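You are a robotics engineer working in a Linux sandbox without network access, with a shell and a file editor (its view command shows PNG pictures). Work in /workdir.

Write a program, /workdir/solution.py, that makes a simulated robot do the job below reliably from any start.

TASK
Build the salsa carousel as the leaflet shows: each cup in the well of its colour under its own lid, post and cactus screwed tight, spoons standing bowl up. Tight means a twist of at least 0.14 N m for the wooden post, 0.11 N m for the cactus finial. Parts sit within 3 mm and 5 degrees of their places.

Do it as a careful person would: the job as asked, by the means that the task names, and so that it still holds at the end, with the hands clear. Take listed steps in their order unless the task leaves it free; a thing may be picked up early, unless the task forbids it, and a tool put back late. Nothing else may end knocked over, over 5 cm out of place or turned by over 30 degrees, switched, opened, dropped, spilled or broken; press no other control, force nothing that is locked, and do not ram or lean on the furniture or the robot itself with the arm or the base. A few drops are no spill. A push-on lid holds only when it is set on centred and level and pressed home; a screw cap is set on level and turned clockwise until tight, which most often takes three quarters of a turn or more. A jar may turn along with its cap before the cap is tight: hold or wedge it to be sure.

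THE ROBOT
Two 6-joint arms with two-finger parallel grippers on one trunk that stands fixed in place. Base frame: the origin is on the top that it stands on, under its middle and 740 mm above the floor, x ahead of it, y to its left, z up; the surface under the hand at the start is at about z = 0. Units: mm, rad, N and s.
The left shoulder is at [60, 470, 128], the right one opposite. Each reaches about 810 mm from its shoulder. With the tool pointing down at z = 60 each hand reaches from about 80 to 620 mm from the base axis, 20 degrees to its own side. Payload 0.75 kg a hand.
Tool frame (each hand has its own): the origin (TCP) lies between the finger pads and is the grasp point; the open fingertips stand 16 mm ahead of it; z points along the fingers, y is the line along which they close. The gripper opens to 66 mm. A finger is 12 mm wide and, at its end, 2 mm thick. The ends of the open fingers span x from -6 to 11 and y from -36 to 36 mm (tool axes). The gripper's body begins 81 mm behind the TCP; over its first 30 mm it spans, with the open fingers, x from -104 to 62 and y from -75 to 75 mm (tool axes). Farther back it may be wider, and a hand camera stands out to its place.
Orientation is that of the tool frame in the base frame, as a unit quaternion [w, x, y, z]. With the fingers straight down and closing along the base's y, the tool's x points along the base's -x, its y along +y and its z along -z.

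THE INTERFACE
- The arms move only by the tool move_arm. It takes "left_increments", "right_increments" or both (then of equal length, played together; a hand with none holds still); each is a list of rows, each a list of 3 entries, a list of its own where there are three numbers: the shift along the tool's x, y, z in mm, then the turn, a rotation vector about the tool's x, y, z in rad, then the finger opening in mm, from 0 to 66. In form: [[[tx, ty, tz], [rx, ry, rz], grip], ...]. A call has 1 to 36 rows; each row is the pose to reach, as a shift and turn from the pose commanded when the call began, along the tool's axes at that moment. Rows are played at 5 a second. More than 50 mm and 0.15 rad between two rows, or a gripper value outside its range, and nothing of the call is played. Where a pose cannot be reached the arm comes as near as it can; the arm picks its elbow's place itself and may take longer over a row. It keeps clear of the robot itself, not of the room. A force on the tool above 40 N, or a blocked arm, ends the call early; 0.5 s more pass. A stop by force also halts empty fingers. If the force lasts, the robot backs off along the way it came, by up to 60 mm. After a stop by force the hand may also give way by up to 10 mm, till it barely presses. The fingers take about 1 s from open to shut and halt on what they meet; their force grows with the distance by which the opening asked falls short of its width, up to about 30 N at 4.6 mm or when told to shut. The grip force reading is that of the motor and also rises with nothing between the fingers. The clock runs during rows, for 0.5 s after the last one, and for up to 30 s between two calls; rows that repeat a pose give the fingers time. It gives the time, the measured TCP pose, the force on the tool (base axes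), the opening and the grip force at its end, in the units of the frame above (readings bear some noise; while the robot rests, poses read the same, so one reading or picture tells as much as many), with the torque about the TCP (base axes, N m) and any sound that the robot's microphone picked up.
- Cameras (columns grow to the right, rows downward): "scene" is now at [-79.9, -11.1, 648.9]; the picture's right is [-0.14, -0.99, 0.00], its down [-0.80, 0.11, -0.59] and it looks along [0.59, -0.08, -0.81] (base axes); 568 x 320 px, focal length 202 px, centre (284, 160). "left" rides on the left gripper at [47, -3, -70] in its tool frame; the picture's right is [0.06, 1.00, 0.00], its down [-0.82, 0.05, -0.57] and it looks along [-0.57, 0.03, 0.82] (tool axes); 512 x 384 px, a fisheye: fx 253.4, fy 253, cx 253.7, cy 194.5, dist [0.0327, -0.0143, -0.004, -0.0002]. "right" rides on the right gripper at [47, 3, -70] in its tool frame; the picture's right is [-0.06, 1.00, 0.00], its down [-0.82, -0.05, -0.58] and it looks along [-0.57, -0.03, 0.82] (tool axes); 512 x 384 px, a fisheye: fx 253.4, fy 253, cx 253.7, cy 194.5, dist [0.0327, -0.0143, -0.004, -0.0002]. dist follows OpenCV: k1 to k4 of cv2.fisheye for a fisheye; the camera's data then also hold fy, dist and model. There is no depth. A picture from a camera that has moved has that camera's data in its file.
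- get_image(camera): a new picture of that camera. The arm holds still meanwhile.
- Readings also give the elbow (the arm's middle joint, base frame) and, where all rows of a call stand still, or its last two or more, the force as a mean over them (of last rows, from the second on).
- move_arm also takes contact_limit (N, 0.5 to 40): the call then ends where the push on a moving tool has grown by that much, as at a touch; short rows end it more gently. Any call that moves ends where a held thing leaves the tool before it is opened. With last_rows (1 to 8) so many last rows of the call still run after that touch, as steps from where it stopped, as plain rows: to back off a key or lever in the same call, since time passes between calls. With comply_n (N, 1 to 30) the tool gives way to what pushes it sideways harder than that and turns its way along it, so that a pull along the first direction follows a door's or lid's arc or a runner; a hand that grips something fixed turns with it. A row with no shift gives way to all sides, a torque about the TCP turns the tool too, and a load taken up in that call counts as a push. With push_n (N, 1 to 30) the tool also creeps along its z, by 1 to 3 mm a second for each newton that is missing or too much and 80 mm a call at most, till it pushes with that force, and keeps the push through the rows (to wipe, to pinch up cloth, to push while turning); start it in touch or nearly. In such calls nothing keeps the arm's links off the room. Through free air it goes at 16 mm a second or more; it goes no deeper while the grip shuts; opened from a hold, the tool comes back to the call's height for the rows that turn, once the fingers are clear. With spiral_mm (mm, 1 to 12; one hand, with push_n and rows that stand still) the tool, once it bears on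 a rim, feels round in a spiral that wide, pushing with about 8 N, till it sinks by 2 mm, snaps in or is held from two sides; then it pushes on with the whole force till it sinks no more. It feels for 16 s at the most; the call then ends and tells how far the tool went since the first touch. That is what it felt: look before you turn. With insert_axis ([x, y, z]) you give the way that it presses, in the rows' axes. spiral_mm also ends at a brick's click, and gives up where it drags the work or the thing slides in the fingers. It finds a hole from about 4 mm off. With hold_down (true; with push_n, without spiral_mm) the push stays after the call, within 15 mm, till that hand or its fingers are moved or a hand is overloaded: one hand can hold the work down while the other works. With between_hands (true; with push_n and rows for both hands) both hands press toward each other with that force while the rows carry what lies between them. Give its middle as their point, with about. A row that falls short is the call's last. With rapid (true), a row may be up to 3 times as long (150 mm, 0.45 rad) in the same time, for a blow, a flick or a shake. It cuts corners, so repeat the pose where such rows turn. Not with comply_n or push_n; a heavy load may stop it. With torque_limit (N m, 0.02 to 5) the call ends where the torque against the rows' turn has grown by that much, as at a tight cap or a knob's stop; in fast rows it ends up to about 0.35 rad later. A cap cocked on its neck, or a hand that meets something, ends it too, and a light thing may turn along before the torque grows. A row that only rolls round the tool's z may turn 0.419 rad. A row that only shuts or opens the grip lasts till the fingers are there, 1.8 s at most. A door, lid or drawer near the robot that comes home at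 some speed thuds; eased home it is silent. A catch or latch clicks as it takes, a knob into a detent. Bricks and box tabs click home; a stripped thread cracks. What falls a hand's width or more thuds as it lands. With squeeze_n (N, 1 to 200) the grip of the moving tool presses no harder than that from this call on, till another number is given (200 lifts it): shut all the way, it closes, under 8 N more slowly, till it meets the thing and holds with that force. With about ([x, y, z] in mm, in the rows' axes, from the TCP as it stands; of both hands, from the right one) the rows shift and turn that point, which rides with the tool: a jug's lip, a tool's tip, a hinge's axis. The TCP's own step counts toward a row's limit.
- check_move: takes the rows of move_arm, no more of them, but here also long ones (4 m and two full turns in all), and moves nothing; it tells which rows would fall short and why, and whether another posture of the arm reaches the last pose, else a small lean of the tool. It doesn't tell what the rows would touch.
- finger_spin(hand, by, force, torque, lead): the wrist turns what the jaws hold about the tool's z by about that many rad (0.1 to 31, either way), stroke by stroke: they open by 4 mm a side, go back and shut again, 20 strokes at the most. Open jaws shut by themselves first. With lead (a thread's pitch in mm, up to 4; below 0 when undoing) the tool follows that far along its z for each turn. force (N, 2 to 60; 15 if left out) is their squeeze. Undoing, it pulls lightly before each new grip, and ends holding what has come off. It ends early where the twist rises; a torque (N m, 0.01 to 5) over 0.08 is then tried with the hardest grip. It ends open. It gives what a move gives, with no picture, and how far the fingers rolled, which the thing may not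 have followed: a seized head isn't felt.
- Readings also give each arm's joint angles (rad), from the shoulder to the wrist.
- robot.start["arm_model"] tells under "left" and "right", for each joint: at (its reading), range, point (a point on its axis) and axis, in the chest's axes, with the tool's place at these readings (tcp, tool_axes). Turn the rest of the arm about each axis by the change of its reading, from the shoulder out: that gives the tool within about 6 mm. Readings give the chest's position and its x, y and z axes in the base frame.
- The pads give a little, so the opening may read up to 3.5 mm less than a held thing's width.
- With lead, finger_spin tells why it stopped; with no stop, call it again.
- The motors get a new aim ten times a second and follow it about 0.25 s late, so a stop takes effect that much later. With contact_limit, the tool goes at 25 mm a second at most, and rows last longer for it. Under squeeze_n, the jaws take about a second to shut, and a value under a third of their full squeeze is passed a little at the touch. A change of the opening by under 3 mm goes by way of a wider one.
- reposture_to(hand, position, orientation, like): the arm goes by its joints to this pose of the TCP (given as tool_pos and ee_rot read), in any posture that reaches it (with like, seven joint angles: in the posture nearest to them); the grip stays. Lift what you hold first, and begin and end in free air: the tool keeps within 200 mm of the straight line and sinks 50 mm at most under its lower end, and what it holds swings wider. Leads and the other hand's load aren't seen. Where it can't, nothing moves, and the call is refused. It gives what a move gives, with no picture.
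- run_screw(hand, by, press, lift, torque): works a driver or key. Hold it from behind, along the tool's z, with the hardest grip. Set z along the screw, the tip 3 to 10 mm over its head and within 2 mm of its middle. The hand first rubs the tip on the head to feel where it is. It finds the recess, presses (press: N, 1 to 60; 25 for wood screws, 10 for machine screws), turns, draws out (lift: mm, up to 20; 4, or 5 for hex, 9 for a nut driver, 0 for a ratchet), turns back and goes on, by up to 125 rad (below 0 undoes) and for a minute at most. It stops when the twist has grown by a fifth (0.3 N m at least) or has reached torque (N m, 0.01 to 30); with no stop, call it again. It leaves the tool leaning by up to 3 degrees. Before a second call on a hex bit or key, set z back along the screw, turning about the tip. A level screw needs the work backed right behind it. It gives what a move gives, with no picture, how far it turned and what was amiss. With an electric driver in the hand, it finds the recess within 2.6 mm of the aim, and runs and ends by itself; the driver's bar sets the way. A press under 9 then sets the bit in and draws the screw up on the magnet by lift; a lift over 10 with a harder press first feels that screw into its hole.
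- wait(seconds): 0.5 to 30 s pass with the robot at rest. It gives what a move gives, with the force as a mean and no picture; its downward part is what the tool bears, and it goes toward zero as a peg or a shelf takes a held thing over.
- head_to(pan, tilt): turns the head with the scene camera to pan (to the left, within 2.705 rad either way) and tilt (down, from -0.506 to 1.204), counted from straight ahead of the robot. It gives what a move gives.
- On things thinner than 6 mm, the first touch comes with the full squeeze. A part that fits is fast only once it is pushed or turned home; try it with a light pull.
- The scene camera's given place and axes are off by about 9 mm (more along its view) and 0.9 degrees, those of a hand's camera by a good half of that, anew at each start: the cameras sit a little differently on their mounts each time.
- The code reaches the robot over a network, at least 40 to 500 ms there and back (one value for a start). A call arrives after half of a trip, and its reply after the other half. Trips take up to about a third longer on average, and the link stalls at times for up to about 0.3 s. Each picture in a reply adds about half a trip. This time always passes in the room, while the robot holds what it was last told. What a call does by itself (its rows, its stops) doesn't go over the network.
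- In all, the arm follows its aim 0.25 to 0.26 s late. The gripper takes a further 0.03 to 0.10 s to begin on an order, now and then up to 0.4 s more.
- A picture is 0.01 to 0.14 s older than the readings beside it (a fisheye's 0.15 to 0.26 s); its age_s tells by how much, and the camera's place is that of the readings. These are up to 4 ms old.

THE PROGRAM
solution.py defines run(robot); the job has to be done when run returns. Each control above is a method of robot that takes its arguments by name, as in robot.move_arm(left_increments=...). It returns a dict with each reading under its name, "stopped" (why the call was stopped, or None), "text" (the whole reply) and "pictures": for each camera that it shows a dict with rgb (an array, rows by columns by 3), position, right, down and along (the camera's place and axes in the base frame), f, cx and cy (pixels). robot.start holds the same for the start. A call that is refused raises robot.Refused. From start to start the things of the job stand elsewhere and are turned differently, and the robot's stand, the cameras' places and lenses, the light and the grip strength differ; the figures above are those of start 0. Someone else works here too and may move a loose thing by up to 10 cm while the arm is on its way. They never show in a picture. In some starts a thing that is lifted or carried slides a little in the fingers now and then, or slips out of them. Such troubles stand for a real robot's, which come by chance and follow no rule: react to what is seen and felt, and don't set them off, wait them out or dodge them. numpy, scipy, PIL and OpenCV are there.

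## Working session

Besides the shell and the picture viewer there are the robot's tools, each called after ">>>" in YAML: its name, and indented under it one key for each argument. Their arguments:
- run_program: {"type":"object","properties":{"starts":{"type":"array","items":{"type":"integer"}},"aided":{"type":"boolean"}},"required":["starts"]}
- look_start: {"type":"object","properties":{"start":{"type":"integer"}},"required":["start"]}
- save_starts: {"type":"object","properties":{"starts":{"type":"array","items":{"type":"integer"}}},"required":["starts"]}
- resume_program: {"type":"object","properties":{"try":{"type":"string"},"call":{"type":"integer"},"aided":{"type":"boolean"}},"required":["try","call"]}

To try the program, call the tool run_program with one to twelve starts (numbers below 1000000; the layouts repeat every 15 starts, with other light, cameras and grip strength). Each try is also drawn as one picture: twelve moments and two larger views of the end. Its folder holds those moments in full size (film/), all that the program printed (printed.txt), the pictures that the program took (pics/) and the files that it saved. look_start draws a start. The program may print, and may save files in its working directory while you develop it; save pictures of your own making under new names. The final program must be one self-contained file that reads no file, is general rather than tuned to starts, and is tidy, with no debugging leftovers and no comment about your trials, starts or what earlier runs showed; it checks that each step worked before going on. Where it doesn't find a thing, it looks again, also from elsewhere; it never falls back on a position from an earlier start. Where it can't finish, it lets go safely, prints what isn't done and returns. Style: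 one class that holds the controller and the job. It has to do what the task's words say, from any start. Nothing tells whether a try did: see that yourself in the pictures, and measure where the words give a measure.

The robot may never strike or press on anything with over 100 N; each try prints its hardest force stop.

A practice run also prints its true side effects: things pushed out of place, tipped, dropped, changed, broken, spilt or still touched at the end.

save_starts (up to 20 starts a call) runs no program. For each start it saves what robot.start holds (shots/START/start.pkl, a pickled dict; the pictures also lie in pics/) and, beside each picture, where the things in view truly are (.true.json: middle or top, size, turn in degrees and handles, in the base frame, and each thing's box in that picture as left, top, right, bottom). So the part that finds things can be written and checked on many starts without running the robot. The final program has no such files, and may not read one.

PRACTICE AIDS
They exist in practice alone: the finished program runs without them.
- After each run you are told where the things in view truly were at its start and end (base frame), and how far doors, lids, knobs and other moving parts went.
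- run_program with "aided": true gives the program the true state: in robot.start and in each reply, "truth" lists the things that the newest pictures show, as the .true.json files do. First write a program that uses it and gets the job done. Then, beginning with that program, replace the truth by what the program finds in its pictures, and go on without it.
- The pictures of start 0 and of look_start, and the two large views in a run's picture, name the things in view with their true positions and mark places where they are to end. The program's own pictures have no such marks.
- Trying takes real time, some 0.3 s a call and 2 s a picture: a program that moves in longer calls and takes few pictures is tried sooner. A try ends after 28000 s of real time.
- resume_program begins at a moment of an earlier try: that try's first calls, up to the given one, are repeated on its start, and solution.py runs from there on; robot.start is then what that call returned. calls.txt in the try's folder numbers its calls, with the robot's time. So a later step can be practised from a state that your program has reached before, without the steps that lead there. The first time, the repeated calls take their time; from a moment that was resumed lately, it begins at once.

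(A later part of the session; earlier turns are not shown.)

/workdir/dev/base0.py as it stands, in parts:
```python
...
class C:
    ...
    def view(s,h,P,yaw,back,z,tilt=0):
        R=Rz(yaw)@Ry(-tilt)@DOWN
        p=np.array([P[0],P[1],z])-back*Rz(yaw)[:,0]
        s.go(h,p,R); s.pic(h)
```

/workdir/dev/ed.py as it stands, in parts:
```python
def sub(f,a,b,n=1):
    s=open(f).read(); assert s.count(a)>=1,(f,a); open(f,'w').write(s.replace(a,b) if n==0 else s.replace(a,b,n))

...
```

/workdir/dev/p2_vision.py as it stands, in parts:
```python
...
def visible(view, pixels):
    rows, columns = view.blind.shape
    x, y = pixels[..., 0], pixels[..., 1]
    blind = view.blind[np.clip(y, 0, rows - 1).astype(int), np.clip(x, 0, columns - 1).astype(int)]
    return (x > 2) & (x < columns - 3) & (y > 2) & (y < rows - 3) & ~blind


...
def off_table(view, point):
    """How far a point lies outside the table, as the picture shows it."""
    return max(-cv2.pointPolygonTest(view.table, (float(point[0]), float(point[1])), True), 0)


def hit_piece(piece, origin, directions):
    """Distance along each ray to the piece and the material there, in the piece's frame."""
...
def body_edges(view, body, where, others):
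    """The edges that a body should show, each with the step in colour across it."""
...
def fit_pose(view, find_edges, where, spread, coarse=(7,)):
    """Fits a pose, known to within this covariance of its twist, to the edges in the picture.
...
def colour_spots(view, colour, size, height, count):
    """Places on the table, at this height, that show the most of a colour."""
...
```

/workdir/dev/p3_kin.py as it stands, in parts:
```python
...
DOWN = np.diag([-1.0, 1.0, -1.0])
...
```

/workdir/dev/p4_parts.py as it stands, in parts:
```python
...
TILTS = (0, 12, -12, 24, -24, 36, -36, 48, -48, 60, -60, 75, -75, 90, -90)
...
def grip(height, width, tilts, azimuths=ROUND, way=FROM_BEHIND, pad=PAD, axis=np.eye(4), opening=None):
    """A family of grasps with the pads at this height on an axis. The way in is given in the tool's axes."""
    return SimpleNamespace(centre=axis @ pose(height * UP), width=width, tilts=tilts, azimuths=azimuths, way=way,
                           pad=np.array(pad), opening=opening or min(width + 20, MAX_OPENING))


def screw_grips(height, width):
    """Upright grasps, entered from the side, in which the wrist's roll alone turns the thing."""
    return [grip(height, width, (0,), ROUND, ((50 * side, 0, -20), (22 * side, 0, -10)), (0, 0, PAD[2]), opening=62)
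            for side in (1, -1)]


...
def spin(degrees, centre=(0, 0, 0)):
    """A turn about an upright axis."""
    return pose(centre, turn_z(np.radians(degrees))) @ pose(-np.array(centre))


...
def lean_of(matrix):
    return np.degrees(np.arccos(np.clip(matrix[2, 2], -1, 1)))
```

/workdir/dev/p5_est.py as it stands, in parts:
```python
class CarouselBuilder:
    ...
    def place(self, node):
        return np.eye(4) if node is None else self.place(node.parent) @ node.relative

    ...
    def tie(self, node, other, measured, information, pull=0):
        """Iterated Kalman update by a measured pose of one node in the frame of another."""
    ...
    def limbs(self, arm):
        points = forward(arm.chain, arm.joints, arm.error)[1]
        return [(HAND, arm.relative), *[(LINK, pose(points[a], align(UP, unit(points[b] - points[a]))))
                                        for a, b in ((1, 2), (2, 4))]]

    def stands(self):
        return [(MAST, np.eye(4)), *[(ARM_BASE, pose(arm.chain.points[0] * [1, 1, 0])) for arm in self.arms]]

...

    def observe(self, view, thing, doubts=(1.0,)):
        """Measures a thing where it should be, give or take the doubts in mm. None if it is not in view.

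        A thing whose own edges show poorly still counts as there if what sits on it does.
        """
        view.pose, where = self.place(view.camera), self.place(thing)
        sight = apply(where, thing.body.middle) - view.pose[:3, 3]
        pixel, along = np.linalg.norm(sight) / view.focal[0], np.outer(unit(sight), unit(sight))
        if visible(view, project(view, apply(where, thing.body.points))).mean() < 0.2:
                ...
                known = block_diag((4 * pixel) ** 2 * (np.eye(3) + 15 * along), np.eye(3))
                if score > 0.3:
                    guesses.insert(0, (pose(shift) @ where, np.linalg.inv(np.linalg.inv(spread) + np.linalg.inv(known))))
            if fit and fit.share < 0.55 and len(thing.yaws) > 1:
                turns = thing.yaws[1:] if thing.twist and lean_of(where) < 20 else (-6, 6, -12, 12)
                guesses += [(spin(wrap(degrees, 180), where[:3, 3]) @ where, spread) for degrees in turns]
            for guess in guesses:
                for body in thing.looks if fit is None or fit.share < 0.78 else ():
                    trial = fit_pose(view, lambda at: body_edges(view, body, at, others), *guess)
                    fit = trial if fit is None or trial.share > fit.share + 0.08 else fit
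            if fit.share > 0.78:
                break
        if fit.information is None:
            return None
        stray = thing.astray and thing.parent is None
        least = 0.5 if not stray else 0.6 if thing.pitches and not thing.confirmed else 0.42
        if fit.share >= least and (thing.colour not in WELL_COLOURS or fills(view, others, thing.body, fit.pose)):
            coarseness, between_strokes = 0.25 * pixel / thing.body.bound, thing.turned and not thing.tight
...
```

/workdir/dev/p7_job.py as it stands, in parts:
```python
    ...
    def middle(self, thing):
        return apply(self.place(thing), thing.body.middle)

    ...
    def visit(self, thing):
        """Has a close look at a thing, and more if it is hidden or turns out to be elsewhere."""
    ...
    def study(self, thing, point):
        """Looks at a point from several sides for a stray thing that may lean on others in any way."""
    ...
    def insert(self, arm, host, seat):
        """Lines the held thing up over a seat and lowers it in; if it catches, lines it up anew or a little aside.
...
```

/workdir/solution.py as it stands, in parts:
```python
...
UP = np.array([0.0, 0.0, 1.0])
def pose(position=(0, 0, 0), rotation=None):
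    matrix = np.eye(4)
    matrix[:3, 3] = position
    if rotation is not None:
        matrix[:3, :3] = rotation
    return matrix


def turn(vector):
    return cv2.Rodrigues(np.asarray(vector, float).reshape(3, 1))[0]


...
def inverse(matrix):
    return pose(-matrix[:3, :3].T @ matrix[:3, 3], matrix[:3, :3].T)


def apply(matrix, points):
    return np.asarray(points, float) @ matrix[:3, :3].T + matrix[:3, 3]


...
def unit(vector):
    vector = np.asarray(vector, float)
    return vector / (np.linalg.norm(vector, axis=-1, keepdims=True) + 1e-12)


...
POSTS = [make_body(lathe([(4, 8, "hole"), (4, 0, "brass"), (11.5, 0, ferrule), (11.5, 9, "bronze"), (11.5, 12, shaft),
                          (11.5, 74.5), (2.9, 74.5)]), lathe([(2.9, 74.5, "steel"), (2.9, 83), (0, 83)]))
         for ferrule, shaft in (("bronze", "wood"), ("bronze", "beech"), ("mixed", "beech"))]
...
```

```bash
cd /workdir/dev; awk 'length>120{print FILENAME":"FNR": "$0}' p*.py
```

```text
p2_vision.py:27:         focal=np.array([picture["f"], picture.get("fy", picture["f"])]), centre=np.array([picture["cx"], picture["cy"]]))
p2_vision.py:79:         view.blind = view.blind | (cv2.dilate(cv2.fillConvexPoly(mask, hull, 1), np.ones((2 * margin + 1,) * 2)) > spared)
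p2_vision.py:147:                 found, made_of = hit_piece(piece, (eye - frame[:3, 3]) @ frame[:3, :3], directions[hits] @ frame[:3, :3])
p2_vision.py:210:     strengths = [np.maximum((seen * wanted).sum(-1), 0) ** 2 / (np.linalg.norm(seen, axis=-1) + 1e-6) for seen, wanted in (
p2_vision.py:227:     score = at * ((at >= after) & (at > before) & visible(view, line[:, 2:-2])) * np.exp(-0.5 * (offsets[2:-2] / reach) ** 2)
p2_vision.py:277:             jacobian, miss = np.einsum("na,nak->nk", edges.normals, jacobian), ((target - pixels) * edges.normals).sum(1)
p3_kin.py:71:     return joints if (abs(joints - chain.limits.mean(1)) < np.ptp(chain.limits, axis=1) / 2 - 0.15 + 0.06 * slack).all() else None
p4_parts.py:33:     return family.centre @ pose(rotation=spin(azimuth)[:3, :3] @ turn([0, -np.radians(tilt), 0]) @ DOWN) @ pose(-family.pad)
p4_parts.py:63:     yield describe("turntable", turntable_body(), "wood", ROUND, (), [grip(21, 36, TILTS[:5])], "foot", [pose(22 * UP)], 55)
p4_parts.py:71:         yield describe(f"{colour} cup", cup_body(colour), colour, (0,), (68, 90, 180), [grip(35, 55.4, TILTS)], "turntable",
p4_parts.py:78:     yield describe("post", POSTS[0], "wood", (0,), (90,), [grip(58, 23, TILTS[:7]), *[grip(z, 23, TILTS[7:]) for z in (50, 34)]],
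p4_parts.py:79:                    "foot", [pose(65 * UP)], 12, leans=(0, 90), twist=0.14, screw_grips=screw_grips(36, 23), looks=POSTS[1:])
p5_est.py:40:         thing = self.add_node(parent=None, relative=np.eye(4), sigma=np.zeros(6), found=False, confirmed=False, seen=None,
p5_est.py:155:         for body, where in self.stands() + [limb for other in self.arms if other is not arm for limb in self.limbs(other)]:
p5_est.py:234:                     guesses.insert(0, (pose(shift) @ where, np.linalg.inv(np.linalg.inv(spread) + np.linalg.inv(known))))
p5_est.py:276:             thing.seen = self.observe(view, thing, (1, 5)) if thing in wanted else self.observe(view, thing) if near else None
p5_est.py:287:         for spot in colour_spots(view, marker.colour, min(thing.body.bound, 60), min(middle[2], 100), 5 + 15 // len(options)):
p5_est.py:299:                 score -= 0.04 * (lean_of(stance) > 1) + height / 1000 + 0.07 * np.sqrt(off_table(view, apply(where, middle)))
p6_move.py:72:         """Comes slowly down to the target. Friction holds the joints alike each time, so a second go corrects the first."""
p6_move.py:188:         """Aims a hand at a point from about this far, its camera away from the shunned places. Gives the arm, or None."""
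p7_job.py:85:             if (glimpses and self.visit(thing)) or any(self.study(thing, point) for point in glimpses + [last] * (number == 0)):
p7_job.py:93:             if thing.found and not thing.marker.confirmed and thing.name != "leaflet" and (thing.astray or not thing.parent):
p7_job.py:306:         return np.hypot(*shift[:2]) < 8 and (abs(shift[2]) < 3.5 or (thing.turned and abs(shift[2]) < 15 and lean < 0.11))
p7_job.py:328:         self.tie(thing, self.things[thing.host], upright, np.diag(np.array([play, play, rise, lean, lean, np.inf]) ** -2))
p7_job.py:461:             reach = min(np.linalg.norm((self.place(foot)[:3, 3] + shift - arm.chain.points[0])[:2]) for arm in self.arms)
p7_job.py:488:         shoulder = min((arm.chain.points[0] for arm in self.arms), key=lambda point: np.linalg.norm(point - self.middle(thing)))
```

```bash
cd /workdir/dev; cp ../solution.py /tmp/before.py; cat > _e.py <<'E'
from ed import *
V,K,P,S,M,J='p2_vision.py','p3_kin.py','p4_parts.py','p5_est.py','p6_move.py','p7_job.py'
sub(V,'picture.get("fy", picture["f"])]), centre=','picture.get("fy", picture["f"])]),\n        centre=')
sub(V,"        view.blind = view.blind | (cv2.dilate(cv2.fillConvexPoly(mask, hull, 1), np.ones((2 * margin + 1,) * 2)) > spared)",
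"        mask = cv2.dilate(cv2.fillConvexPoly(mask, hull, 1), np.ones((2 * margin + 1,) * 2))\n        view.blind = view.blind | (mask > spared)")
sub(V,"found, made_of = hit_piece(piece, (eye - frame[:3, 3]) @ frame[:3, :3], directions[hits] @ frame[:3, :3])","found, made_of = hit_piece(piece, apply(inverse(frame), eye), directions[hits] @ frame[:3, :3])")
sub(V,"""    strengths = [np.maximum((seen * wanted).sum(-1), 0) ** 2 / (np.linalg.norm(seen, axis=-1) + 1e-6) for seen, wanted in (
        (slope, contrast), (slope[..., 1:], unit(hue) * (np.linalg.norm(hue, axis=-1, keepdims=True) > 0.5)))]
""","""    hue = unit(hue) * (np.linalg.norm(hue, axis=-1, keepdims=True) > 0.5)
    strengths = [np.maximum((seen * wanted).sum(-1), 0) ** 2 / (np.linalg.norm(seen, axis=-1) + 1e-6)
                 for seen, wanted in ((slope, contrast), (slope[..., 1:], hue))]
""")
sub(V,"    score = at * ((at >= after) & (at > before) & visible(view, line[:, 2:-2])) * np.exp(-0.5 * (offsets[2:-2] / reach) ** 2)",
"    peaks = (at >= after) & (at > before) & visible(view, line[:, 2:-2])\n    score = at * peaks * np.exp(-0.5 * (offsets[2:-2] / reach) ** 2)")
sub(V,"""            jacobian, miss = np.einsum("na,nak->nk", edges.normals, jacobian), ((target - pixels) * edges.normals).sum(1)""",
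"""            jacobian = np.einsum("na,nak->nk", edges.normals, jacobian)\n            miss = ((target - pixels) * edges.normals).sum(1)""")
sub(K,"    return joints if (abs(joints - chain.limits.mean(1)) < np.ptp(chain.limits, axis=1) / 2 - 0.15 + 0.06 * slack).all() else None",
"    spare = np.ptp(chain.limits, axis=1) / 2 - abs(joints - chain.limits.mean(1))\n    return joints if (spare > 0.15 - 0.06 * slack).all() else None")
sub(P,"    return family.centre @ pose(rotation=spin(azimuth)[:3, :3] @ turn([0, -np.radians(tilt), 0]) @ DOWN) @ pose(-family.pad)",
"    rotation = spin(azimuth)[:3, :3] @ turn([0, -np.radians(tilt), 0]) @ DOWN\n    return family.centre @ pose(rotation=rotation) @ pose(-family.pad)")
sub(P,'[grip(21, 36, TILTS[:5])], "foot", [pose(22 * UP)], 55)','[grip(21, 36, TILTS[:5])],\n                   "foot", [pose(22 * UP)], 55)')
sub(P,"""[grip(35, 55.4, TILTS)], "turntable",
                       [pose(well)],""","""[grip(35, 55.4, TILTS)],
                       "turntable", [pose(well)],""")
sub(P,"""(0,), (90,), [grip(58, 23, TILTS[:7]), *[grip(z, 23, TILTS[7:]) for z in (50, 34)]],
                   "foot", [pose(65 * UP)], 12, leans=(0, 90), twist=0.14, screw_grips=screw_grips(36, 23), looks=POSTS[1:])""","""(0,), (90,),
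                   [grip(58, 23, TILTS[:7]), *[grip(z, 23, TILTS[7:]) for z in (50, 34)]],
                   "foot", [pose(65 * UP)], 12, leans=(0, 90), twist=0.14, screw_grips=screw_grips(36, 23),
                   looks=POSTS[1:])""")
sub(S,"""found=False, confirmed=False, seen=None,
                              seat=None, turned=False, tight=False, astray=False, refuted=[], origin=None, goal=None,
                              **details)""","""found=False, confirmed=False,
                              seen=None, seat=None, turned=False, tight=False, astray=False, refuted=[], origin=None,
                              goal=None, **details)""")
sub(S,"        for body, where in self.stands() + [limb for other in self.arms if other is not arm for limb in self.limbs(other)]:",
"        limbs = [limb for other in self.arms if other is not arm for limb in self.limbs(other)]\n        for body, where in self.stands() + limbs:")
sub(S,"                    guesses.insert(0, (pose(shift) @ where, np.linalg.inv(np.linalg.inv(spread) + np.linalg.inv(known))))",
"                    narrowed = np.linalg.inv(np.linalg.inv(spread) + np.linalg.inv(known))\n                    guesses.insert(0, (pose(shift) @ where, narrowed))")
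sub(S,"""                    trial = fit_pose(view, lambda at: body_edges(view, body, at, others), *guess)
                    fit = trial if fit is None or trial.share > fit.share + 0.08 else fit""","""                    rival = fit_pose(view, lambda at: body_edges(view, body, at, others), *guess)
                    fit = rival if fit is None or rival.share > fit.share + 0.08 else fit""")
sub(S,"            thing.seen = self.observe(view, thing, (1, 5)) if thing in wanted else self.observe(view, thing) if near else None",
"            if near or thing in wanted:\n                thing.seen = self.observe(view, thing, (1, 5) if thing in wanted else (1,))")
sub(S,"def observe(self, view, thing, doubts=(1.0,)):","def observe(self, view, thing, doubts=(1,)):")
sub(S,"        for spot in colour_spots(view, marker.colour, min(thing.body.bound, 60), min(middle[2], 100), 5 + 15 // len(options)):",
"        count = 5 + 15 // len(options)\n        for spot in colour_spots(view, marker.colour, min(thing.body.bound, 60), min(middle[2], 100), count):")
sub(S,"                score -= 0.04 * (lean_of(stance) > 1) + height / 1000 + 0.07 * np.sqrt(off_table(view, apply(where, middle)))",
"                score -= 0.04 * (lean_of(stance) > 1) + height / 1000\n                score -= 0.07 * np.sqrt(off_table(view, apply(where, middle)))")
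sub(M,"Comes slowly down to the target. Friction holds the joints alike each time, so a second go corrects the first.","Comes slowly down to the target. Friction acts alike each time, so a second go corrects the first.")
sub(M,"Aims a hand at a point from about this far, its camera away from the shunned places. Gives the arm, or None.","Aims a hand at a point from about this far, its camera away from the shunned places. Gives its arm.")
sub(J,"            if (glimpses and self.visit(thing)) or any(self.study(thing, point) for point in glimpses + [last] * (number == 0)):\n                return\n",
"            if glimpses and self.visit(thing):\n                return\n            if any(self.study(thing, point) for point in glimpses + [last] * (number == 0)):\n                return\n")
sub(J,"""            if thing.found and not thing.marker.confirmed and thing.name != "leaflet" and (thing.astray or not thing.parent):""",
"""            unsure = thing.found and not thing.marker.confirmed and thing.name != "leaflet"\n            if unsure and (thing.astray or not thing.parent):""")
sub(J,"        return np.hypot(*shift[:2]) < 8 and (abs(shift[2]) < 3.5 or (thing.turned and abs(shift[2]) < 15 and lean < 0.11))",
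"        return np.hypot(*shift[:2]) < 8 and abs(shift[2]) < (15 if thing.turned and lean < 0.11 else 3.5)")
sub(J,"        self.tie(thing, self.things[thing.host], upright, np.diag(np.array([play, play, rise, lean, lean, np.inf]) ** -2))",
"        self.tie(thing, thing.parent, upright, np.diag(np.array([play, play, rise, lean, lean, np.inf]) ** -2))")
sub(J,"            reach = min(np.linalg.norm((self.place(foot)[:3, 3] + shift - arm.chain.points[0])[:2]) for arm in self.arms)",
"            centre = self.place(foot)[:3, 3] + shift\n            reach = min(np.linalg.norm((centre - arm.chain.points[0])[:2]) for arm in self.arms)")
sub(J,"        shoulder = min((arm.chain.points[0] for arm in self.arms), key=lambda point: np.linalg.norm(point - self.middle(thing)))",
"        shoulder = min((arm.chain.points[0] for arm in self.arms),\n                       key=lambda point: np.linalg.norm(point - self.middle(thing)))")
E
python3 _e.py; awk 'length>120{print FILENAME":"FNR": "$0}' p*.py; (timeout 300 python3 mock.py 13 | cut -c1-400 > /tmp/m1.txt & timeout 300 python3 mock2.py 0 7 | cut -c1-250 > /tmp/m2.txt; wait); sleep 1; cat /tmp/m1.txt /tmp/m2.txt; python3 build.py s2
```

```text
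13 OK 26 s cpu 627 s; CLEAR poost:l0/0.8 riing:l12/2.2 tuble:l12/2.0 colar:l0/0.9 blcup:r24/4.3 recup:l0/0.8 grcup:r12/3.1 yecup:r24/4.3 bllid:l0/0.8 grlid:r12/2.5 yelid:r24/3.3 relid:r36/4.3 poost:l0/0.8 (post l0/2.3) catus:l48/5.6 (cact l0/1.7) fioon:r36/4.7 seoon:r36/7.8 CRANK-128 (turn l24/4.0) thoon:r36/4.7 fooon:l36/4.7 []
0 red lid 0 [354. -59.   0.] 139 gap 3 OK 18 s ASIDE relid:r132/11.7 ASIDE relid:r108/9.6 relid:r0/1.2 []
1 blue cup 1 [ 289. -125.   -0.] 68 gap 10 OK 2 s blcup:l36/4.4 []
2 third spoon 2 [368. -31.   0.] 90 gap 13 FAILED 3 s CRANK-21 (turn l12/4.4) ASIDE !!fit<<lambda><logged ASIDE !!fit<<lambda><logged ['Setback: no grasp takes the third spoon to its place.']
3 post 3 [224. 438.   0.] 90 gap 44 OK 1 s poost:l48/6.4 []
4 cactus 4 [383. 309.  -0.] 90 gap 1 OK 2 s ASIDE catus:l48/6.3 []
5 green lid 5 [ 219. -180.    0.] 139 gap 77 OK 3 s ASIDE grlid:r72/10.2 grlid:l0/0.9 []
6 yellow cup 6 [ 412. -100.    0.] 90 gap 2 OK 7 s CRANK-166 (turn l0/1.4) CRANK-66 (turn l0/1.2) ASIDE yecup:r84/17.0 yecup:l0/0.9 []
2217 lines
```

>>> run_program:
  starts: [103,118,133,148,163,105,120,135,150,98,99,102]
  aided: true

```text
start 103: the program ran to its end; ended at 1725 s after 747 calls; force stops 0; side effects: none; picture: runs/023_start103/film.png
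truly, at the start (base frame, mm): carousel foot middle [147.0, 132.0, 39.0], turned 118.0 degrees; glide ring middle [560.0, 341.0, 4.0], turned -49.0 degrees; brass collar middle [397.0, 590.0, 4.0], turned 17.0 degrees; wooden turntable middle [270.0, 422.0, 17.0], turned -173.0 degrees; red salsa cup middle [310.0, 55.0, 23.0], turned -92.0 degrees; red cup lid middle [171.0, -309.0, 14.0], turned -88.0 degrees; yellow salsa cup middle [60.0, -318.0, 23.0], turned -146.0 degrees; yellow cup lid middle [355.0, -430.0, 14.0], turned 59.0 degrees; blue salsa cup middle [205.0, -467.0, 23.0], turned 169.0 degrees; blue cup lid middle [180.0, -42.0, 14.0], turned 60.0 degrees; green salsa cup middle [271.0, -292.0, 23.0], turned -83.0 degrees; green cup lid middle [493.0, -260.0, 14.0], turned 106.0 degrees; salsa spoon middle [384.0, -125.0, 66.0], turned -101.0 degrees; salsa spoon middle [375.0, -174.0, 66.0], turned -101.0 degrees; salsa spoon middle [365.0, -223.0, 66.0], turned -101.0 degrees; salsa spoon middle [356.0, -272.0, 66.0], turned -101.0 degrees
truly, at the end (base frame, mm): brass collar middle [143.0, 139.0, 60.0], turned -8.0 degrees; wooden turntable middle [143.0, 139.0, 39.0], turned -125.0 degrees; red salsa cup middle [77.0, 128.0, 55.0], turned 7.0 degrees; red cup lid middle [76.0, 129.0, 86.0], turned -170.0 degrees; yellow salsa cup middle [153.0, 72.0, 55.0], turned 179.0 degrees; yellow cup lid middle [152.0, 72.0, 86.0], turned -173.0 degrees; blue salsa cup middle [209.0, 149.0, 55.0], turned -137.0 degrees; blue cup lid middle [208.0, 148.0, 86.0], turned 173.0 degrees; green salsa cup middle [132.0, 204.0, 55.0], turned 121.0 degrees; green cup lid middle [132.0, 205.0, 86.0], turned -65.0 degrees; salsa spoon middle [73.0, 188.0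, 90.0], turned -124.0 degrees; salsa spoon middle [94.0, 68.0, 90.0], turned -36.0 degrees; salsa spoon middle [213.0, 89.0, 90.0], turned 55.0 degrees; salsa spoon middle [192.0, 209.0, 90.0], turned -34.0 degrees; wooden post middle [143.0, 138.0, 107.0], turned -72.0 degrees; cactus finial middle [143.0, 138.0, 171.0], turned 60.0 degrees
The carousel is built.

start 118: the program ran to its end; ended at 1668 s after 731 calls; force stops 0; side effects: none; picture: runs/023_start118/film.png
truly, at the start (base frame, mm): carousel foot middle [147.0, 132.0, 39.0], turned 118.0 degrees; glide ring middle [560.0, 341.0, 4.0], turned -49.0 degrees; brass collar middle [397.0, 590.0, 4.0], turned 17.0 degrees; wooden turntable middle [270.0, 422.0, 17.0], turned -173.0 degrees; red salsa cup middle [310.0, 55.0, 23.0], turned -92.0 degrees; red cup lid middle [171.0, -309.0, 14.0], turned -88.0 degrees; yellow salsa cup middle [60.0, -318.0, 23.0], turned -146.0 degrees; yellow cup lid middle [355.0, -430.0, 14.0], turned 59.0 degrees; blue salsa cup middle [205.0, -467.0, 23.0], turned 169.0 degrees; blue cup lid middle [180.0, -42.0, 14.0], turned 60.0 degrees; green salsa cup middle [271.0, -292.0, 23.0], turned -83.0 degrees; green cup lid middle [493.0, -260.0, 14.0], turned 106.0 degrees; salsa spoon middle [384.0, -125.0, 66.0], turned -101.0 degrees; salsa spoon middle [375.0, -174.0, 66.0], turned -101.0 degrees; salsa spoon middle [365.0, -223.0, 66.0], turned -101.0 degrees; salsa spoon middle [356.0, -272.0, 66.0], turned -101.0 degrees
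truly, at the end (base frame, mm): brass collar middle [145.0, 133.0, 60.0], turned 150.0 degrees; wooden turntable middle [145.0, 133.0, 39.0], turned 21.0 degrees; red salsa cup middle [206.0, 106.0, 55.0], turned 154.0 degrees; red cup lid middle [206.0, 105.0, 86.0], turned -22.0 degrees; yellow salsa cup middle [172.0, 195.0, 55.0], turned -33.0 degrees; yellow cup lid middle [171.0, 194.0, 86.0], turned -99.0 degrees; blue salsa cup middle [83.0, 160.0, 55.0], turned 132.0 degrees; blue cup lid middle [83.0, 159.0, 86.0], turned -37.0 degrees; green salsa cup middle [119.0, 72.0, 55.0], turned -93.0 degrees; green cup lid middle [119.0, 73.0, 86.0], turned -83.0 degrees; salsa spoon middle [226.0, 164.0, 90.0], turned 112.0 degrees; salsa spoon middle [176.0, 53.0, 90.0], turned -159.0 degrees; salsa spoon middle [114.0, 214.0, 90.0], turned -161.0 degrees; salsa spoon middle [65.0, 102.0, 90.0], turned 112.0 degrees; wooden post middle [146.0, 133.0, 107.0], turned -120.0 degrees; cactus finial middle [146.0, 133.0, 171.0], turned 26.0 degrees
Setback: the blue cup does not show where it was.
Setback: the cactus has slipped out of the fingers.
The carousel is built.

start 133: the program ran to its end; ended at 3464 s after 1480 calls; force stops 0; side effects: none; picture: runs/023_start133/film.png
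truly, at the start (base frame, mm): carousel foot middle [147.0, 132.0, 39.0], turned 118.0 degrees; glide ring middle [560.0, 341.0, 4.0], turned -49.0 degrees; brass collar middle [397.0, 590.0, 4.0], turned 17.0 degrees; wooden turntable middle [270.0, 422.0, 17.0], turned -173.0 degrees; red salsa cup middle [310.0, 55.0, 23.0], turned -92.0 degrees; red cup lid middle [171.0, -309.0, 14.0], turned -88.0 degrees; yellow salsa cup middle [60.0, -318.0, 23.0], turned -146.0 degrees; yellow cup lid middle [355.0, -430.0, 14.0], turned 59.0 degrees; blue salsa cup middle [205.0, -467.0, 23.0], turned 169.0 degrees; blue cup lid middle [180.0, -42.0, 14.0], turned 60.0 degrees; green salsa cup middle [271.0, -292.0, 23.0], turned -83.0 degrees; green cup lid middle [493.0, -260.0, 14.0], turned 106.0 degrees; salsa spoon middle [384.0, -125.0, 66.0], turned -101.0 degrees; salsa spoon middle [375.0, -174.0, 66.0], turned -101.0 degrees; salsa spoon middle [365.0, -223.0, 66.0], turned -101.0 degrees; salsa spoon middle [356.0, -272.0, 66.0], turned -101.0 degrees
truly, at the end (base frame, mm): brass collar middle [147.0, 131.0, 60.0], turned 177.0 degrees; wooden turntable middle [147.0, 131.0, 39.0], turned 55.0 degrees; red salsa cup middle [143.0, -187.0, 23.0], turned 12.0 degrees; red cup lid middle [144.0, -69.0, 14.0], turned -166.0 degrees; yellow salsa cup middle [326.0, 91.0, 23.0], turned -131.0 degrees; yellow cup lid middle [224.0, -127.0, 14.0], turned 175.0 degrees; blue salsa cup middle [224.0, 352.0, 23.0], turned 20.0 degrees; blue cup lid middle [303.0, -46.0, 14.0], turned 0.0 degrees; green salsa cup middle [325.0, 331.0, 23.0], turned 23.0 degrees; green cup lid middle [343.0, 231.0, 14.0], turned 146.0 degrees; salsa spoon middle [384.0, -125.0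, 66.0], turned -101.0 degrees; salsa spoon middle [375.0, -174.0, 66.0], turned -101.0 degrees; salsa spoon middle [365.0, -223.0, 66.0], turned -101.0 degrees; salsa spoon middle [356.0, -272.0, 66.0], turned -101.0 degrees; wooden post middle [117.0, 128.0, 44.0], turned 9.0 degrees; cactus finial middle [413.0, 546.0, 10.0], turned -145.0 degrees
Setback: the right arm was stopped: stopped in row 10 (right hand): the held thing left the tool; the commanded pose is now the measured one.
Setback: the post does not sit in its place.
Setback: the left arm was stopped: stopped in row 15 (left hand): the held thing left the tool; the commanded pose is now the measured one.
Setback: the left arm was stopped: stopped in row 8 (left hand): the held thing left the tool; the commanded pose is now the measured one.
Setback: the right arm was stopped: stopped in row 9 (right hand): the held thing left the tool; the commanded pose is now the measured one.
Setback: the post does not go into its place.
Setback: the post is not in the hand as it should be.
Setback: no grasp takes the post to its place.
Setback: the left arm was stopped: stopped in row 16 (left hand): the held thing left the tool; the commanded pose is now the measured one.
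Setback: the left arm was stopped: stopped in row 8 (left hand): the held thing left the tool; the commanded pose is now the measured one.
Not done: yellow cup, blue cup, green cup, red cup, yellow lid, blue lid, green lid, red lid, post, cactus, first spoon, second spoon, third spoon, fourth spoon.

start 148: the program ran to its end; ended at 2003 s after 752 calls; force stops 0; side effects: none; picture: runs/023_start148/film.png
truly, at the start (base frame, mm): carousel foot middle [147.0, 132.0, 39.0], turned 118.0 degrees; glide ring middle [560.0, 341.0, 4.0], turned -49.0 degrees; brass collar middle [397.0, 590.0, 4.0], turned 17.0 degrees; wooden turntable middle [270.0, 422.0, 17.0], turned -173.0 degrees; red salsa cup middle [310.0, 55.0, 23.0], turned -92.0 degrees; red cup lid middle [171.0, -309.0, 14.0], turned -88.0 degrees; yellow salsa cup middle [60.0, -318.0, 23.0], turned -146.0 degrees; yellow cup lid middle [355.0, -430.0, 14.0], turned 59.0 degrees; blue salsa cup middle [205.0, -467.0, 23.0], turned 169.0 degrees; blue cup lid middle [180.0, -42.0, 14.0], turned 60.0 degrees; green salsa cup middle [271.0, -292.0, 23.0], turned -83.0 degrees; green cup lid middle [493.0, -260.0, 14.0], turned 106.0 degrees; salsa spoon middle [384.0, -125.0, 66.0], turned -101.0 degrees; salsa spoon middle [375.0, -174.0, 66.0], turned -101.0 degrees; salsa spoon middle [365.0, -223.0, 66.0], turned -101.0 degrees; salsa spoon middle [356.0, -272.0, 66.0], turned -101.0 degrees
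truly, at the end (base frame, mm): brass collar middle [135.0, 143.0, 60.0], turned -3.0 degrees; wooden turntable middle [135.0, 143.0, 39.0], turned -121.0 degrees; red salsa cup middle [69.0, 128.0, 55.0], turned 11.0 degrees; red cup lid middle [70.0, 127.0, 86.0], turned -166.0 degrees; yellow salsa cup middle [149.0, 77.0, 55.0], turned -178.0 degrees; yellow cup lid middle [148.0, 77.0, 86.0], turned 116.0 degrees; blue salsa cup middle [200.0, 157.0, 55.0], turned -132.0 degrees; blue cup lid middle [199.0, 156.0, 86.0], turned 178.0 degrees; green salsa cup middle [120.0, 207.0, 55.0], turned 124.0 degrees; green cup lid middle [120.0, 208.0, 86.0], turned -61.0 degrees; salsa spoon middle [61.0, 188.0, 90.0], turned -121.0 degrees; salsa spoon middle [90.0, 69.0, 90.0], turned -33.0 degrees; salsa spoon middle [208.0, 98.0, 90.0], turned 59.0 degrees; salsa spoon middle [179.0, 216.0, 90.0], turned -29.0 degrees; wooden post middle [135.0, 142.0, 107.0], turned -108.0 degrees; cactus finial middle [135.0, 142.0, 171.0], turned 82.0 degrees
The carousel is built.

start 163: the program ran to its end; ended at 1849 s after 742 calls; force stops 0; side effects: none; picture: runs/023_start163/film.png
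truly, at the start (base frame, mm): carousel foot middle [147.0, 132.0, 39.0], turned 118.0 degrees; glide ring middle [560.0, 341.0, 4.0], turned -49.0 degrees; brass collar middle [397.0, 590.0, 4.0], turned 17.0 degrees; wooden turntable middle [270.0, 422.0, 17.0], turned -173.0 degrees; red salsa cup middle [310.0, 55.0, 23.0], turned -92.0 degrees; red cup lid middle [171.0, -309.0, 14.0], turned -88.0 degrees; yellow salsa cup middle [60.0, -318.0, 23.0], turned -146.0 degrees; yellow cup lid middle [355.0, -430.0, 14.0], turned 59.0 degrees; blue salsa cup middle [205.0, -467.0, 23.0], turned 169.0 degrees; blue cup lid middle [180.0, -42.0, 14.0], turned 60.0 degrees; green salsa cup middle [271.0, -292.0, 23.0], turned -83.0 degrees; green cup lid middle [493.0, -260.0, 14.0], turned 106.0 degrees; salsa spoon middle [384.0, -125.0, 66.0], turned -101.0 degrees; salsa spoon middle [375.0, -174.0, 66.0], turned -101.0 degrees; salsa spoon middle [365.0, -223.0, 66.0], turned -101.0 degrees; salsa spoon middle [356.0, -272.0, 66.0], turned -101.0 degrees
truly, at the end (base frame, mm): brass collar middle [147.0, 133.0, 60.0], turned 144.0 degrees; wooden turntable middle [147.0, 133.0, 39.0], turned 24.0 degrees; red salsa cup middle [209.0, 110.0, 55.0], turned 158.0 degrees; red cup lid middle [208.0, 110.0, 86.0], turned -18.0 degrees; yellow salsa cup middle [170.0, 196.0, 55.0], turned -29.0 degrees; yellow cup lid middle [170.0, 196.0, 86.0], turned -93.0 degrees; blue salsa cup middle [84.0, 156.0, 55.0], turned 16.0 degrees; blue cup lid middle [84.0, 155.0, 86.0], turned -34.0 degrees; green salsa cup middle [122.0, 70.0, 55.0], turned -90.0 degrees; green cup lid middle [122.0, 69.0, 86.0], turned 86.0 degrees; salsa spoon middle [226.0, 168.0, 90.0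], turned 115.0 degrees; salsa spoon middle [182.0, 54.0, 90.0], turned -155.0 degrees; salsa spoon middle [111.0, 212.0, 90.0], turned -155.0 degrees; salsa spoon middle [68.0, 98.0, 90.0], turned 114.0 degrees; wooden post middle [147.0, 134.0, 107.0], turned -93.0 degrees; cactus finial middle [147.0, 134.0, 171.0], turned 17.0 degrees
The carousel is built.

start 105: the program ran to its end; ended at 2177 s after 869 calls; force stops 1, the hardest at 49 N; side effects: none; picture: runs/023_start105/film.png
truly, at the start (base frame, mm): carousel foot middle [268.0, 40.0, 39.0], turned 97.0 degrees; glide ring middle [393.0, 264.0, 4.0], turned -158.0 degrees; brass collar middle [331.0, 478.0, 4.0], turned -169.0 degrees; wooden turntable middle [172.0, 283.0, 17.0], turned 99.0 degrees; red salsa cup middle [95.0, -81.0, 23.0], turned 25.0 degrees; red cup lid middle [517.0, -318.0, 14.0], turned -129.0 degrees; yellow salsa cup middle [422.0, 46.0, 23.0], turned 105.0 degrees; yellow cup lid middle [131.0, -278.0, 14.0], turned -2.0 degrees; blue salsa cup middle [39.0, -251.0, 23.0], turned 28.0 degrees; blue cup lid middle [202.0, -159.0, 14.0], turned 60.0 degrees; green salsa cup middle [308.0, -225.0, 23.0], turned -127.0 degrees; green cup lid middle [246.0, -326.0, 14.0], turned -134.0 degrees; salsa spoon middle [441.0, -53.0, 66.0], turned -104.0 degrees; salsa spoon middle [429.0, -101.0, 66.0], turned -104.0 degrees; salsa spoon middle [416.0, -150.0, 66.0], turned -104.0 degrees; salsa spoon middle [404.0, -198.0, 66.0], turned -104.0 degrees
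truly, at the end (base frame, mm): brass collar middle [267.0, 41.0, 60.0], turned -160.0 degrees; wooden turntable middle [267.0, 41.0, 39.0], turned 172.0 degrees; red salsa cup middle [227.0, 94.0, 55.0], turned 78.0 degrees; red cup lid middle [227.0, 95.0, 86.0], turned -2.0 degrees; yellow salsa cup middle [212.0, 2.0, 55.0], turned 97.0 degrees; yellow cup lid middle [211.0, 1.0, 86.0], turned -56.0 degrees; blue salsa cup middle [306.0, -12.0, 55.0], turned 64.0 degrees; blue cup lid middle [305.0, -12.0, 86.0], turned 142.0 degrees; green salsa cup middle [320.0, 80.0, 55.0], turned 118.0 degrees; green cup lid middle [319.0, 80.0, 86.0], turned -143.0 degrees; salsa spoon middle [181.0, 52.0, 90.0], turned -99.0 degrees; salsa spoon middle [279.0, 127.0, 90.0], turned -7.0 degrees; salsa spoon middle [254.0, -44.0, 90.0], turned -10.0 degrees; salsa spoon middle [352.0, 29.0, 90.0], turned -98.0 degrees; wooden post middle [267.0, 41.0, 107.0], turned 47.0 degrees; cactus finial middle [267.0, 41.0, 171.0], turned 97.0 degrees
Setback: the green cup does not show where it was.
Setback: the turntable is not where it was.
Setback: the cactus does not show where it was.
Setback: the turntable is not where it was.
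Setback: a pose is beyond the left arm.
Setback: the cactus does not show where it was.
Setback: the left arm was stopped: stopped in row 12 (left hand): the force on the tool passed its limit at 49 N (the readings are from after the stop); the commanded pose is now the measured one.
The carousel is built.

start 120: the program ran to its end; ended at 1555 s after 698 calls; force stops 0; side effects: none; picture: runs/023_start120/film.png
truly, at the start (base frame, mm): carousel foot middle [268.0, 40.0, 39.0], turned 97.0 degrees; glide ring middle [393.0, 264.0, 4.0], turned -158.0 degrees; brass collar middle [331.0, 478.0, 4.0], turned -169.0 degrees; wooden turntable middle [172.0, 283.0, 17.0], turned 99.0 degrees; red salsa cup middle [95.0, -81.0, 23.0], turned 25.0 degrees; red cup lid middle [517.0, -318.0, 14.0], turned -129.0 degrees; yellow salsa cup middle [422.0, 46.0, 23.0], turned 105.0 degrees; yellow cup lid middle [131.0, -278.0, 14.0], turned -2.0 degrees; blue salsa cup middle [39.0, -251.0, 23.0], turned 28.0 degrees; blue cup lid middle [202.0, -159.0, 14.0], turned 60.0 degrees; green salsa cup middle [308.0, -225.0, 23.0], turned -127.0 degrees; green cup lid middle [246.0, -326.0, 14.0], turned -134.0 degrees; salsa spoon middle [441.0, -53.0, 66.0], turned -104.0 degrees; salsa spoon middle [429.0, -101.0, 66.0], turned -104.0 degrees; salsa spoon middle [416.0, -150.0, 66.0], turned -104.0 degrees; salsa spoon middle [404.0, -198.0, 66.0], turned -104.0 degrees
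truly, at the end (base frame, mm): brass collar middle [267.0, 41.0, 60.0], turned -162.0 degrees; wooden turntable middle [267.0, 41.0, 39.0], turned 171.0 degrees; red salsa cup middle [226.0, 95.0, 55.0], turned 92.0 degrees; red cup lid middle [226.0, 95.0, 86.0], turned -3.0 degrees; yellow salsa cup middle [212.0, 2.0, 55.0], turned 110.0 degrees; yellow cup lid middle [212.0, 3.0, 86.0], turned -41.0 degrees; blue salsa cup middle [306.0, -13.0, 55.0], turned 64.0 degrees; blue cup lid middle [306.0, -13.0, 86.0], turned 126.0 degrees; green salsa cup middle [321.0, 80.0, 55.0], turned 179.0 degrees; green cup lid middle [321.0, 79.0, 86.0], turned -142.0 degrees; salsa spoon middle [181.0, 54.0, 90.0], turned -100.0 degrees; salsa spoon middle [280.0, 126.0, 90.0], turned -7.0 degrees; salsa spoon middle [253.0, -44.0, 90.0], turned -10.0 degrees; salsa spoon middle [352.0, 28.0, 90.0], turned -97.0 degrees; wooden post middle [267.0, 41.0, 107.0], turned 44.0 degrees; cactus finial middle [267.0, 41.0, 171.0], turned 77.0 degrees
The carousel is built.

start 135: the program ran to its end; ended at 1669 s after 729 calls; force stops 0; side effects: none; picture: runs/023_start135/film.png
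truly, at the start (base frame, mm): carousel foot middle [268.0, 40.0, 39.0], turned 97.0 degrees; glide ring middle [393.0, 264.0, 4.0], turned -158.0 degrees; brass collar middle [331.0, 478.0, 4.0], turned -169.0 degrees; wooden turntable middle [172.0, 283.0, 17.0], turned 99.0 degrees; red salsa cup middle [95.0, -81.0, 23.0], turned 25.0 degrees; red cup lid middle [517.0, -318.0, 14.0], turned -129.0 degrees; yellow salsa cup middle [422.0, 46.0, 23.0], turned 105.0 degrees; yellow cup lid middle [131.0, -278.0, 14.0], turned -2.0 degrees; blue salsa cup middle [39.0, -251.0, 23.0], turned 28.0 degrees; blue cup lid middle [202.0, -159.0, 14.0], turned 60.0 degrees; green salsa cup middle [308.0, -225.0, 23.0], turned -127.0 degrees; green cup lid middle [246.0, -326.0, 14.0], turned -134.0 degrees; salsa spoon middle [441.0, -53.0, 66.0], turned -104.0 degrees; salsa spoon middle [429.0, -101.0, 66.0], turned -104.0 degrees; salsa spoon middle [416.0, -150.0, 66.0], turned -104.0 degrees; salsa spoon middle [404.0, -198.0, 66.0], turned -104.0 degrees
truly, at the end (base frame, mm): brass collar middle [268.0, 40.0, 60.0], turned -163.0 degrees; wooden turntable middle [268.0, 40.0, 39.0], turned 157.0 degrees; red salsa cup middle [245.0, 103.0, 55.0], turned 77.0 degrees; red cup lid middle [245.0, 102.0, 86.0], turned -4.0 degrees; yellow salsa cup middle [206.0, 16.0, 55.0], turned 97.0 degrees; yellow cup lid middle [206.0, 17.0, 86.0], turned -70.0 degrees; blue salsa cup middle [293.0, -23.0, 55.0], turned 63.0 degrees; blue cup lid middle [293.0, -23.0, 86.0], turned 141.0 degrees; green salsa cup middle [332.0, 64.0, 55.0], turned -93.0 degrees; green cup lid middle [332.0, 63.0, 86.0], turned -39.0 degrees; salsa spoon middle [190.0, 75.0, 90.0],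 turned -111.0 degrees; salsa spoon middle [303.0, 119.0, 90.0], turned -26.0 degrees; salsa spoon middle [234.0, -39.0, 90.0], turned -24.0 degrees; salsa spoon middle [348.0, 5.0, 90.0], turned -113.0 degrees; wooden post middle [268.0, 40.0, 107.0], turned 48.0 degrees; cactus finial middle [268.0, 40.0, 171.0], turned 106.0 degrees
The carousel is built.

start 150: the program ran to its end; ended at 1794 s after 753 calls; force stops 0; side effects: none; picture: runs/023_start150/film.png
truly, at the start (base frame, mm): carousel foot middle [268.0, 40.0, 39.0], turned 97.0 degrees; glide ring middle [393.0, 264.0, 4.0], turned -158.0 degrees; brass collar middle [331.0, 478.0, 4.0], turned -169.0 degrees; wooden turntable middle [172.0, 283.0, 17.0], turned 99.0 degrees; red salsa cup middle [95.0, -81.0, 23.0], turned 25.0 degrees; red cup lid middle [517.0, -318.0, 14.0], turned -129.0 degrees; yellow salsa cup middle [422.0, 46.0, 23.0], turned 105.0 degrees; yellow cup lid middle [131.0, -278.0, 14.0], turned -2.0 degrees; blue salsa cup middle [39.0, -251.0, 23.0], turned 28.0 degrees; blue cup lid middle [202.0, -159.0, 14.0], turned 60.0 degrees; green salsa cup middle [308.0, -225.0, 23.0], turned -127.0 degrees; green cup lid middle [246.0, -326.0, 14.0], turned -134.0 degrees; salsa spoon middle [441.0, -53.0, 66.0], turned -104.0 degrees; salsa spoon middle [429.0, -101.0, 66.0], turned -104.0 degrees; salsa spoon middle [416.0, -150.0, 66.0], turned -104.0 degrees; salsa spoon middle [404.0, -198.0, 66.0], turned -104.0 degrees
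truly, at the end (base frame, mm): brass collar middle [267.0, 40.0, 60.0], turned -161.0 degrees; wooden turntable middle [267.0, 41.0, 39.0], turned 173.0 degrees; red salsa cup middle [225.0, 94.0, 55.0], turned 93.0 degrees; red cup lid middle [224.0, 94.0, 86.0], turned -2.0 degrees; yellow salsa cup middle [214.0, 1.0, 55.0], turned 111.0 degrees; yellow cup lid middle [214.0, 1.0, 86.0], turned -41.0 degrees; blue salsa cup middle [307.0, -13.0, 55.0], turned 64.0 degrees; blue cup lid middle [306.0, -13.0, 86.0], turned 127.0 degrees; green salsa cup middle [320.0, 81.0, 55.0], turned 165.0 degrees; green cup lid middle [320.0, 80.0, 86.0], turned -142.0 degrees; salsa spoon middle [181.0, 52.0, 90.0], turned -97.0 degrees; salsa spoon middle [278.0, 126.0, 90.0], turned -7.0 degrees; salsa spoon middle [256.0, -45.0, 90.0], turned -8.0 degrees; salsa spoon middle [352.0, 29.0, 90.0], turned -96.0 degrees; wooden post middle [268.0, 41.0, 107.0], turned 19.0 degrees; cactus finial middle [268.0, 41.0, 171.0], turned 20.0 degrees
Setback: the turntable is not where it was.
Setback: the cactus does not show where it was.
The carousel is built.

start 98: the program ran to its end; ended at 1617 s after 716 calls; force stops 0; side effects: none; picture: runs/023_start98/film.png
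truly, at the start (base frame, mm): carousel foot middle [281.0, -23.0, 39.0], turned -100.0 degrees; glide ring middle [438.0, 65.0, 4.0], turned 15.0 degrees; brass collar middle [243.0, 422.0, 4.0], turned -72.0 degrees; wooden turntable middle [220.0, 199.0, 17.0], turned 97.0 degrees; red salsa cup middle [195.0, -346.0, 23.0], turned -147.0 degrees; red cup lid middle [405.0, -545.0, 14.0], turned 12.0 degrees; yellow salsa cup middle [290.0, -403.0, 23.0], turned -151.0 degrees; yellow cup lid middle [258.0, -510.0, 14.0], turned -1.0 degrees; blue salsa cup middle [572.0, -312.0, 23.0], turned 22.0 degrees; blue cup lid middle [100.0, -34.0, 14.0], turned -66.0 degrees; green salsa cup middle [424.0, -99.0, 23.0], turned -91.0 degrees; green cup lid middle [150.0, -116.0, 14.0], turned 178.0 degrees; salsa spoon middle [409.0, -215.0, 66.0], turned -101.0 degrees; salsa spoon middle [399.0, -264.0, 66.0], turned -101.0 degrees; salsa spoon middle [390.0, -313.0, 66.0], turned -101.0 degrees; salsa spoon middle [380.0, -362.0, 66.0], turned -101.0 degrees
truly, at the end (base frame, mm): brass collar middle [281.0, -25.0, 60.0], turned -77.0 degrees; wooden turntable middle [281.0, -25.0, 39.0], turned 133.0 degrees; red salsa cup middle [284.0, 43.0, 55.0], turned 32.0 degrees; red cup lid middle [285.0, 43.0, 86.0], turned 130.0 degrees; yellow salsa cup middle [214.0, -22.0, 55.0], turned 42.0 degrees; yellow cup lid middle [214.0, -22.0, 86.0], turned 132.0 degrees; blue salsa cup middle [279.0, -91.0, 55.0], turned -129.0 degrees; blue cup lid middle [280.0, -90.0, 86.0], turned 38.0 degrees; green salsa cup middle [348.0, -28.0, 55.0], turned -20.0 degrees; green cup lid middle [348.0, -28.0, 86.0], turned 175.0 degrees; salsa spoon middle [222.0, 38.0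, 90.0], turned -138.0 degrees; salsa spoon middle [344.0, 34.0, 90.0], turned -47.0 degrees; salsa spoon middle [219.0, -84.0, 90.0], turned -47.0 degrees; salsa spoon middle [340.0, -88.0, 90.0], turned -136.0 degrees; wooden post middle [280.0, -24.0, 107.0], turned 80.0 degrees; cactus finial middle [280.0, -24.0, 171.0], turned -54.0 degrees
Setback: the ring does not show where it was.
The carousel is built.

start 99: the program ran to its end; ended at 1771 s after 701 calls; force stops 0; side effects: none; picture: runs/023_start99/film.png
truly, at the start (base frame, mm): carousel foot middle [297.0, -16.0, 39.0], turned 166.0 degrees; glide ring middle [562.0, 288.0, 4.0], turned 180.0 degrees; brass collar middle [311.0, 356.0, 4.0], turned 86.0 degrees; wooden turntable middle [119.0, 264.0, 17.0], turned -125.0 degrees; red salsa cup middle [320.0, -407.0, 23.0], turned 82.0 degrees; red cup lid middle [319.0, -281.0, 14.0], turned 98.0 degrees; yellow salsa cup middle [133.0, -146.0, 23.0], turned -28.0 degrees; yellow cup lid middle [321.0, -524.0, 14.0], turned -63.0 degrees; blue salsa cup middle [205.0, -558.0, 23.0], turned 133.0 degrees; blue cup lid middle [24.0, -184.0, 14.0], turned 91.0 degrees; green salsa cup middle [303.0, -184.0, 23.0], turned -70.0 degrees; green cup lid middle [531.0, -308.0, 14.0], turned -121.0 degrees; salsa spoon middle [405.0, -235.0, 66.0], turned -90.0 degrees; salsa spoon middle [405.0, -285.0, 66.0], turned -90.0 degrees; salsa spoon middle [405.0, -335.0, 66.0], turned -90.0 degrees; salsa spoon middle [405.0, -385.0, 66.0], turned -90.0 degrees
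truly, at the end (base frame, mm): brass collar middle [296.0, -16.0, 60.0], turned -23.0 degrees; wooden turntable middle [297.0, -16.0, 39.0], turned 174.0 degrees; red salsa cup middle [254.0, 37.0, 55.0], turned -132.0 degrees; red cup lid middle [254.0, 37.0, 86.0], turned -73.0 degrees; yellow salsa cup middle [245.0, -58.0, 55.0], turned -109.0 degrees; yellow cup lid middle [246.0, -58.0, 86.0], turned -54.0 degrees; blue salsa cup middle [339.0, -67.0, 55.0], turned -37.0 degrees; blue cup lid middle [340.0, -66.0, 86.0], turned 56.0 degrees; green salsa cup middle [349.0, 28.0, 55.0], turned -119.0 degrees; green cup lid middle [348.0, 29.0, 86.0], turned 85.0 degrees; salsa spoon middle [382.0, -25.0, 90.0], turned 84.0 degrees; salsa spoon middle [306.0, 70.0, 90.0], turned 175.0 degrees; salsa spoon middle [288.0, -101.0, 90.0], turned 174.0 degrees; salsa spoon middle [211.0, -6.0, 90.0], turned -97.0 degrees; wooden post middle [297.0, -16.0, 107.0], turned -128.0 degrees; cactus finial middle [297.0, -16.0, 171.0], turned 142.0 degrees
The carousel is built.

start 102: the program ran to its end; ended at 1457 s after 694 calls; force stops 1, the hardest at 40 N; side effects: none; picture: runs/023_start102/film.png
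truly, at the start (base frame, mm): carousel foot middle [277.0, -53.0, 39.0], turned -97.0 degrees; glide ring middle [400.0, 88.0, 4.0], turned -65.0 degrees; brass collar middle [354.0, 475.0, 4.0], turned 174.0 degrees; wooden turntable middle [159.0, 160.0, 17.0], turned -91.0 degrees; red salsa cup middle [339.0, -459.0, 23.0], turned 165.0 degrees; red cup lid middle [429.0, -111.0, 14.0], turned 1.0 degrees; yellow salsa cup middle [236.0, -202.0, 23.0], turned 174.0 degrees; yellow cup lid middle [219.0, -454.0, 14.0], turned -171.0 degrees; blue salsa cup middle [86.0, -323.0, 23.0], turned 95.0 degrees; blue cup lid middle [516.0, -268.0, 14.0], turned -13.0 degrees; green salsa cup middle [124.0, -112.0, 23.0], turned 93.0 degrees; green cup lid middle [404.0, -571.0, 14.0], turned 19.0 degrees; salsa spoon middle [397.0, -233.0, 66.0], turned -94.0 degrees; salsa spoon middle [393.0, -282.0, 66.0], turned -94.0 degrees; salsa spoon middle [390.0, -332.0, 66.0], turned -94.0 degrees; salsa spoon middle [387.0, -382.0, 66.0], turned -94.0 degrees
truly, at the end (base frame, mm): brass collar middle [279.0, -57.0, 60.0], turned 107.0 degrees; wooden turntable middle [280.0, -57.0, 39.0], turned -81.0 degrees; red salsa cup middle [239.0, -110.0, 55.0], turned -37.0 degrees; red cup lid middle [240.0, -110.0, 86.0], turned -21.0 degrees; yellow salsa cup middle [333.0, -96.0, 55.0], turned 122.0 degrees; yellow cup lid middle [333.0, -96.0, 86.0], turned -147.0 degrees; blue salsa cup middle [319.0, -2.0, 55.0], turned -2.0 degrees; blue cup lid middle [318.0, -1.0, 86.0], turned 56.0 degrees; green salsa cup middle [225.0, -19.0, 55.0], turned 119.0 degrees; green cup lid middle [225.0, -18.0, 86.0], turned 88.0 degrees; salsa spoon middle [266.0, 28.0, 90.0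], turned -171.0 degrees; salsa spoon middle [364.0, -44.0, 90.0], turned -80.0 degrees; salsa spoon middle [194.0, -70.0, 90.0], turned -81.0 degrees; salsa spoon middle [292.0, -142.0, 90.0], turned -171.0 degrees; wooden post middle [280.0, -57.0, 107.0], turned -47.0 degrees; cactus finial middle [280.0, -57.0, 171.0], turned -67.0 degrees
Setback: the left arm was stopped: stopped in row 8 (left hand): the force on the tool passed its limit at 40 N (the readings are from after the stop); the commanded pose is now the measured one.
Setback: the cactus does not show where it was.
The carousel is built.
```

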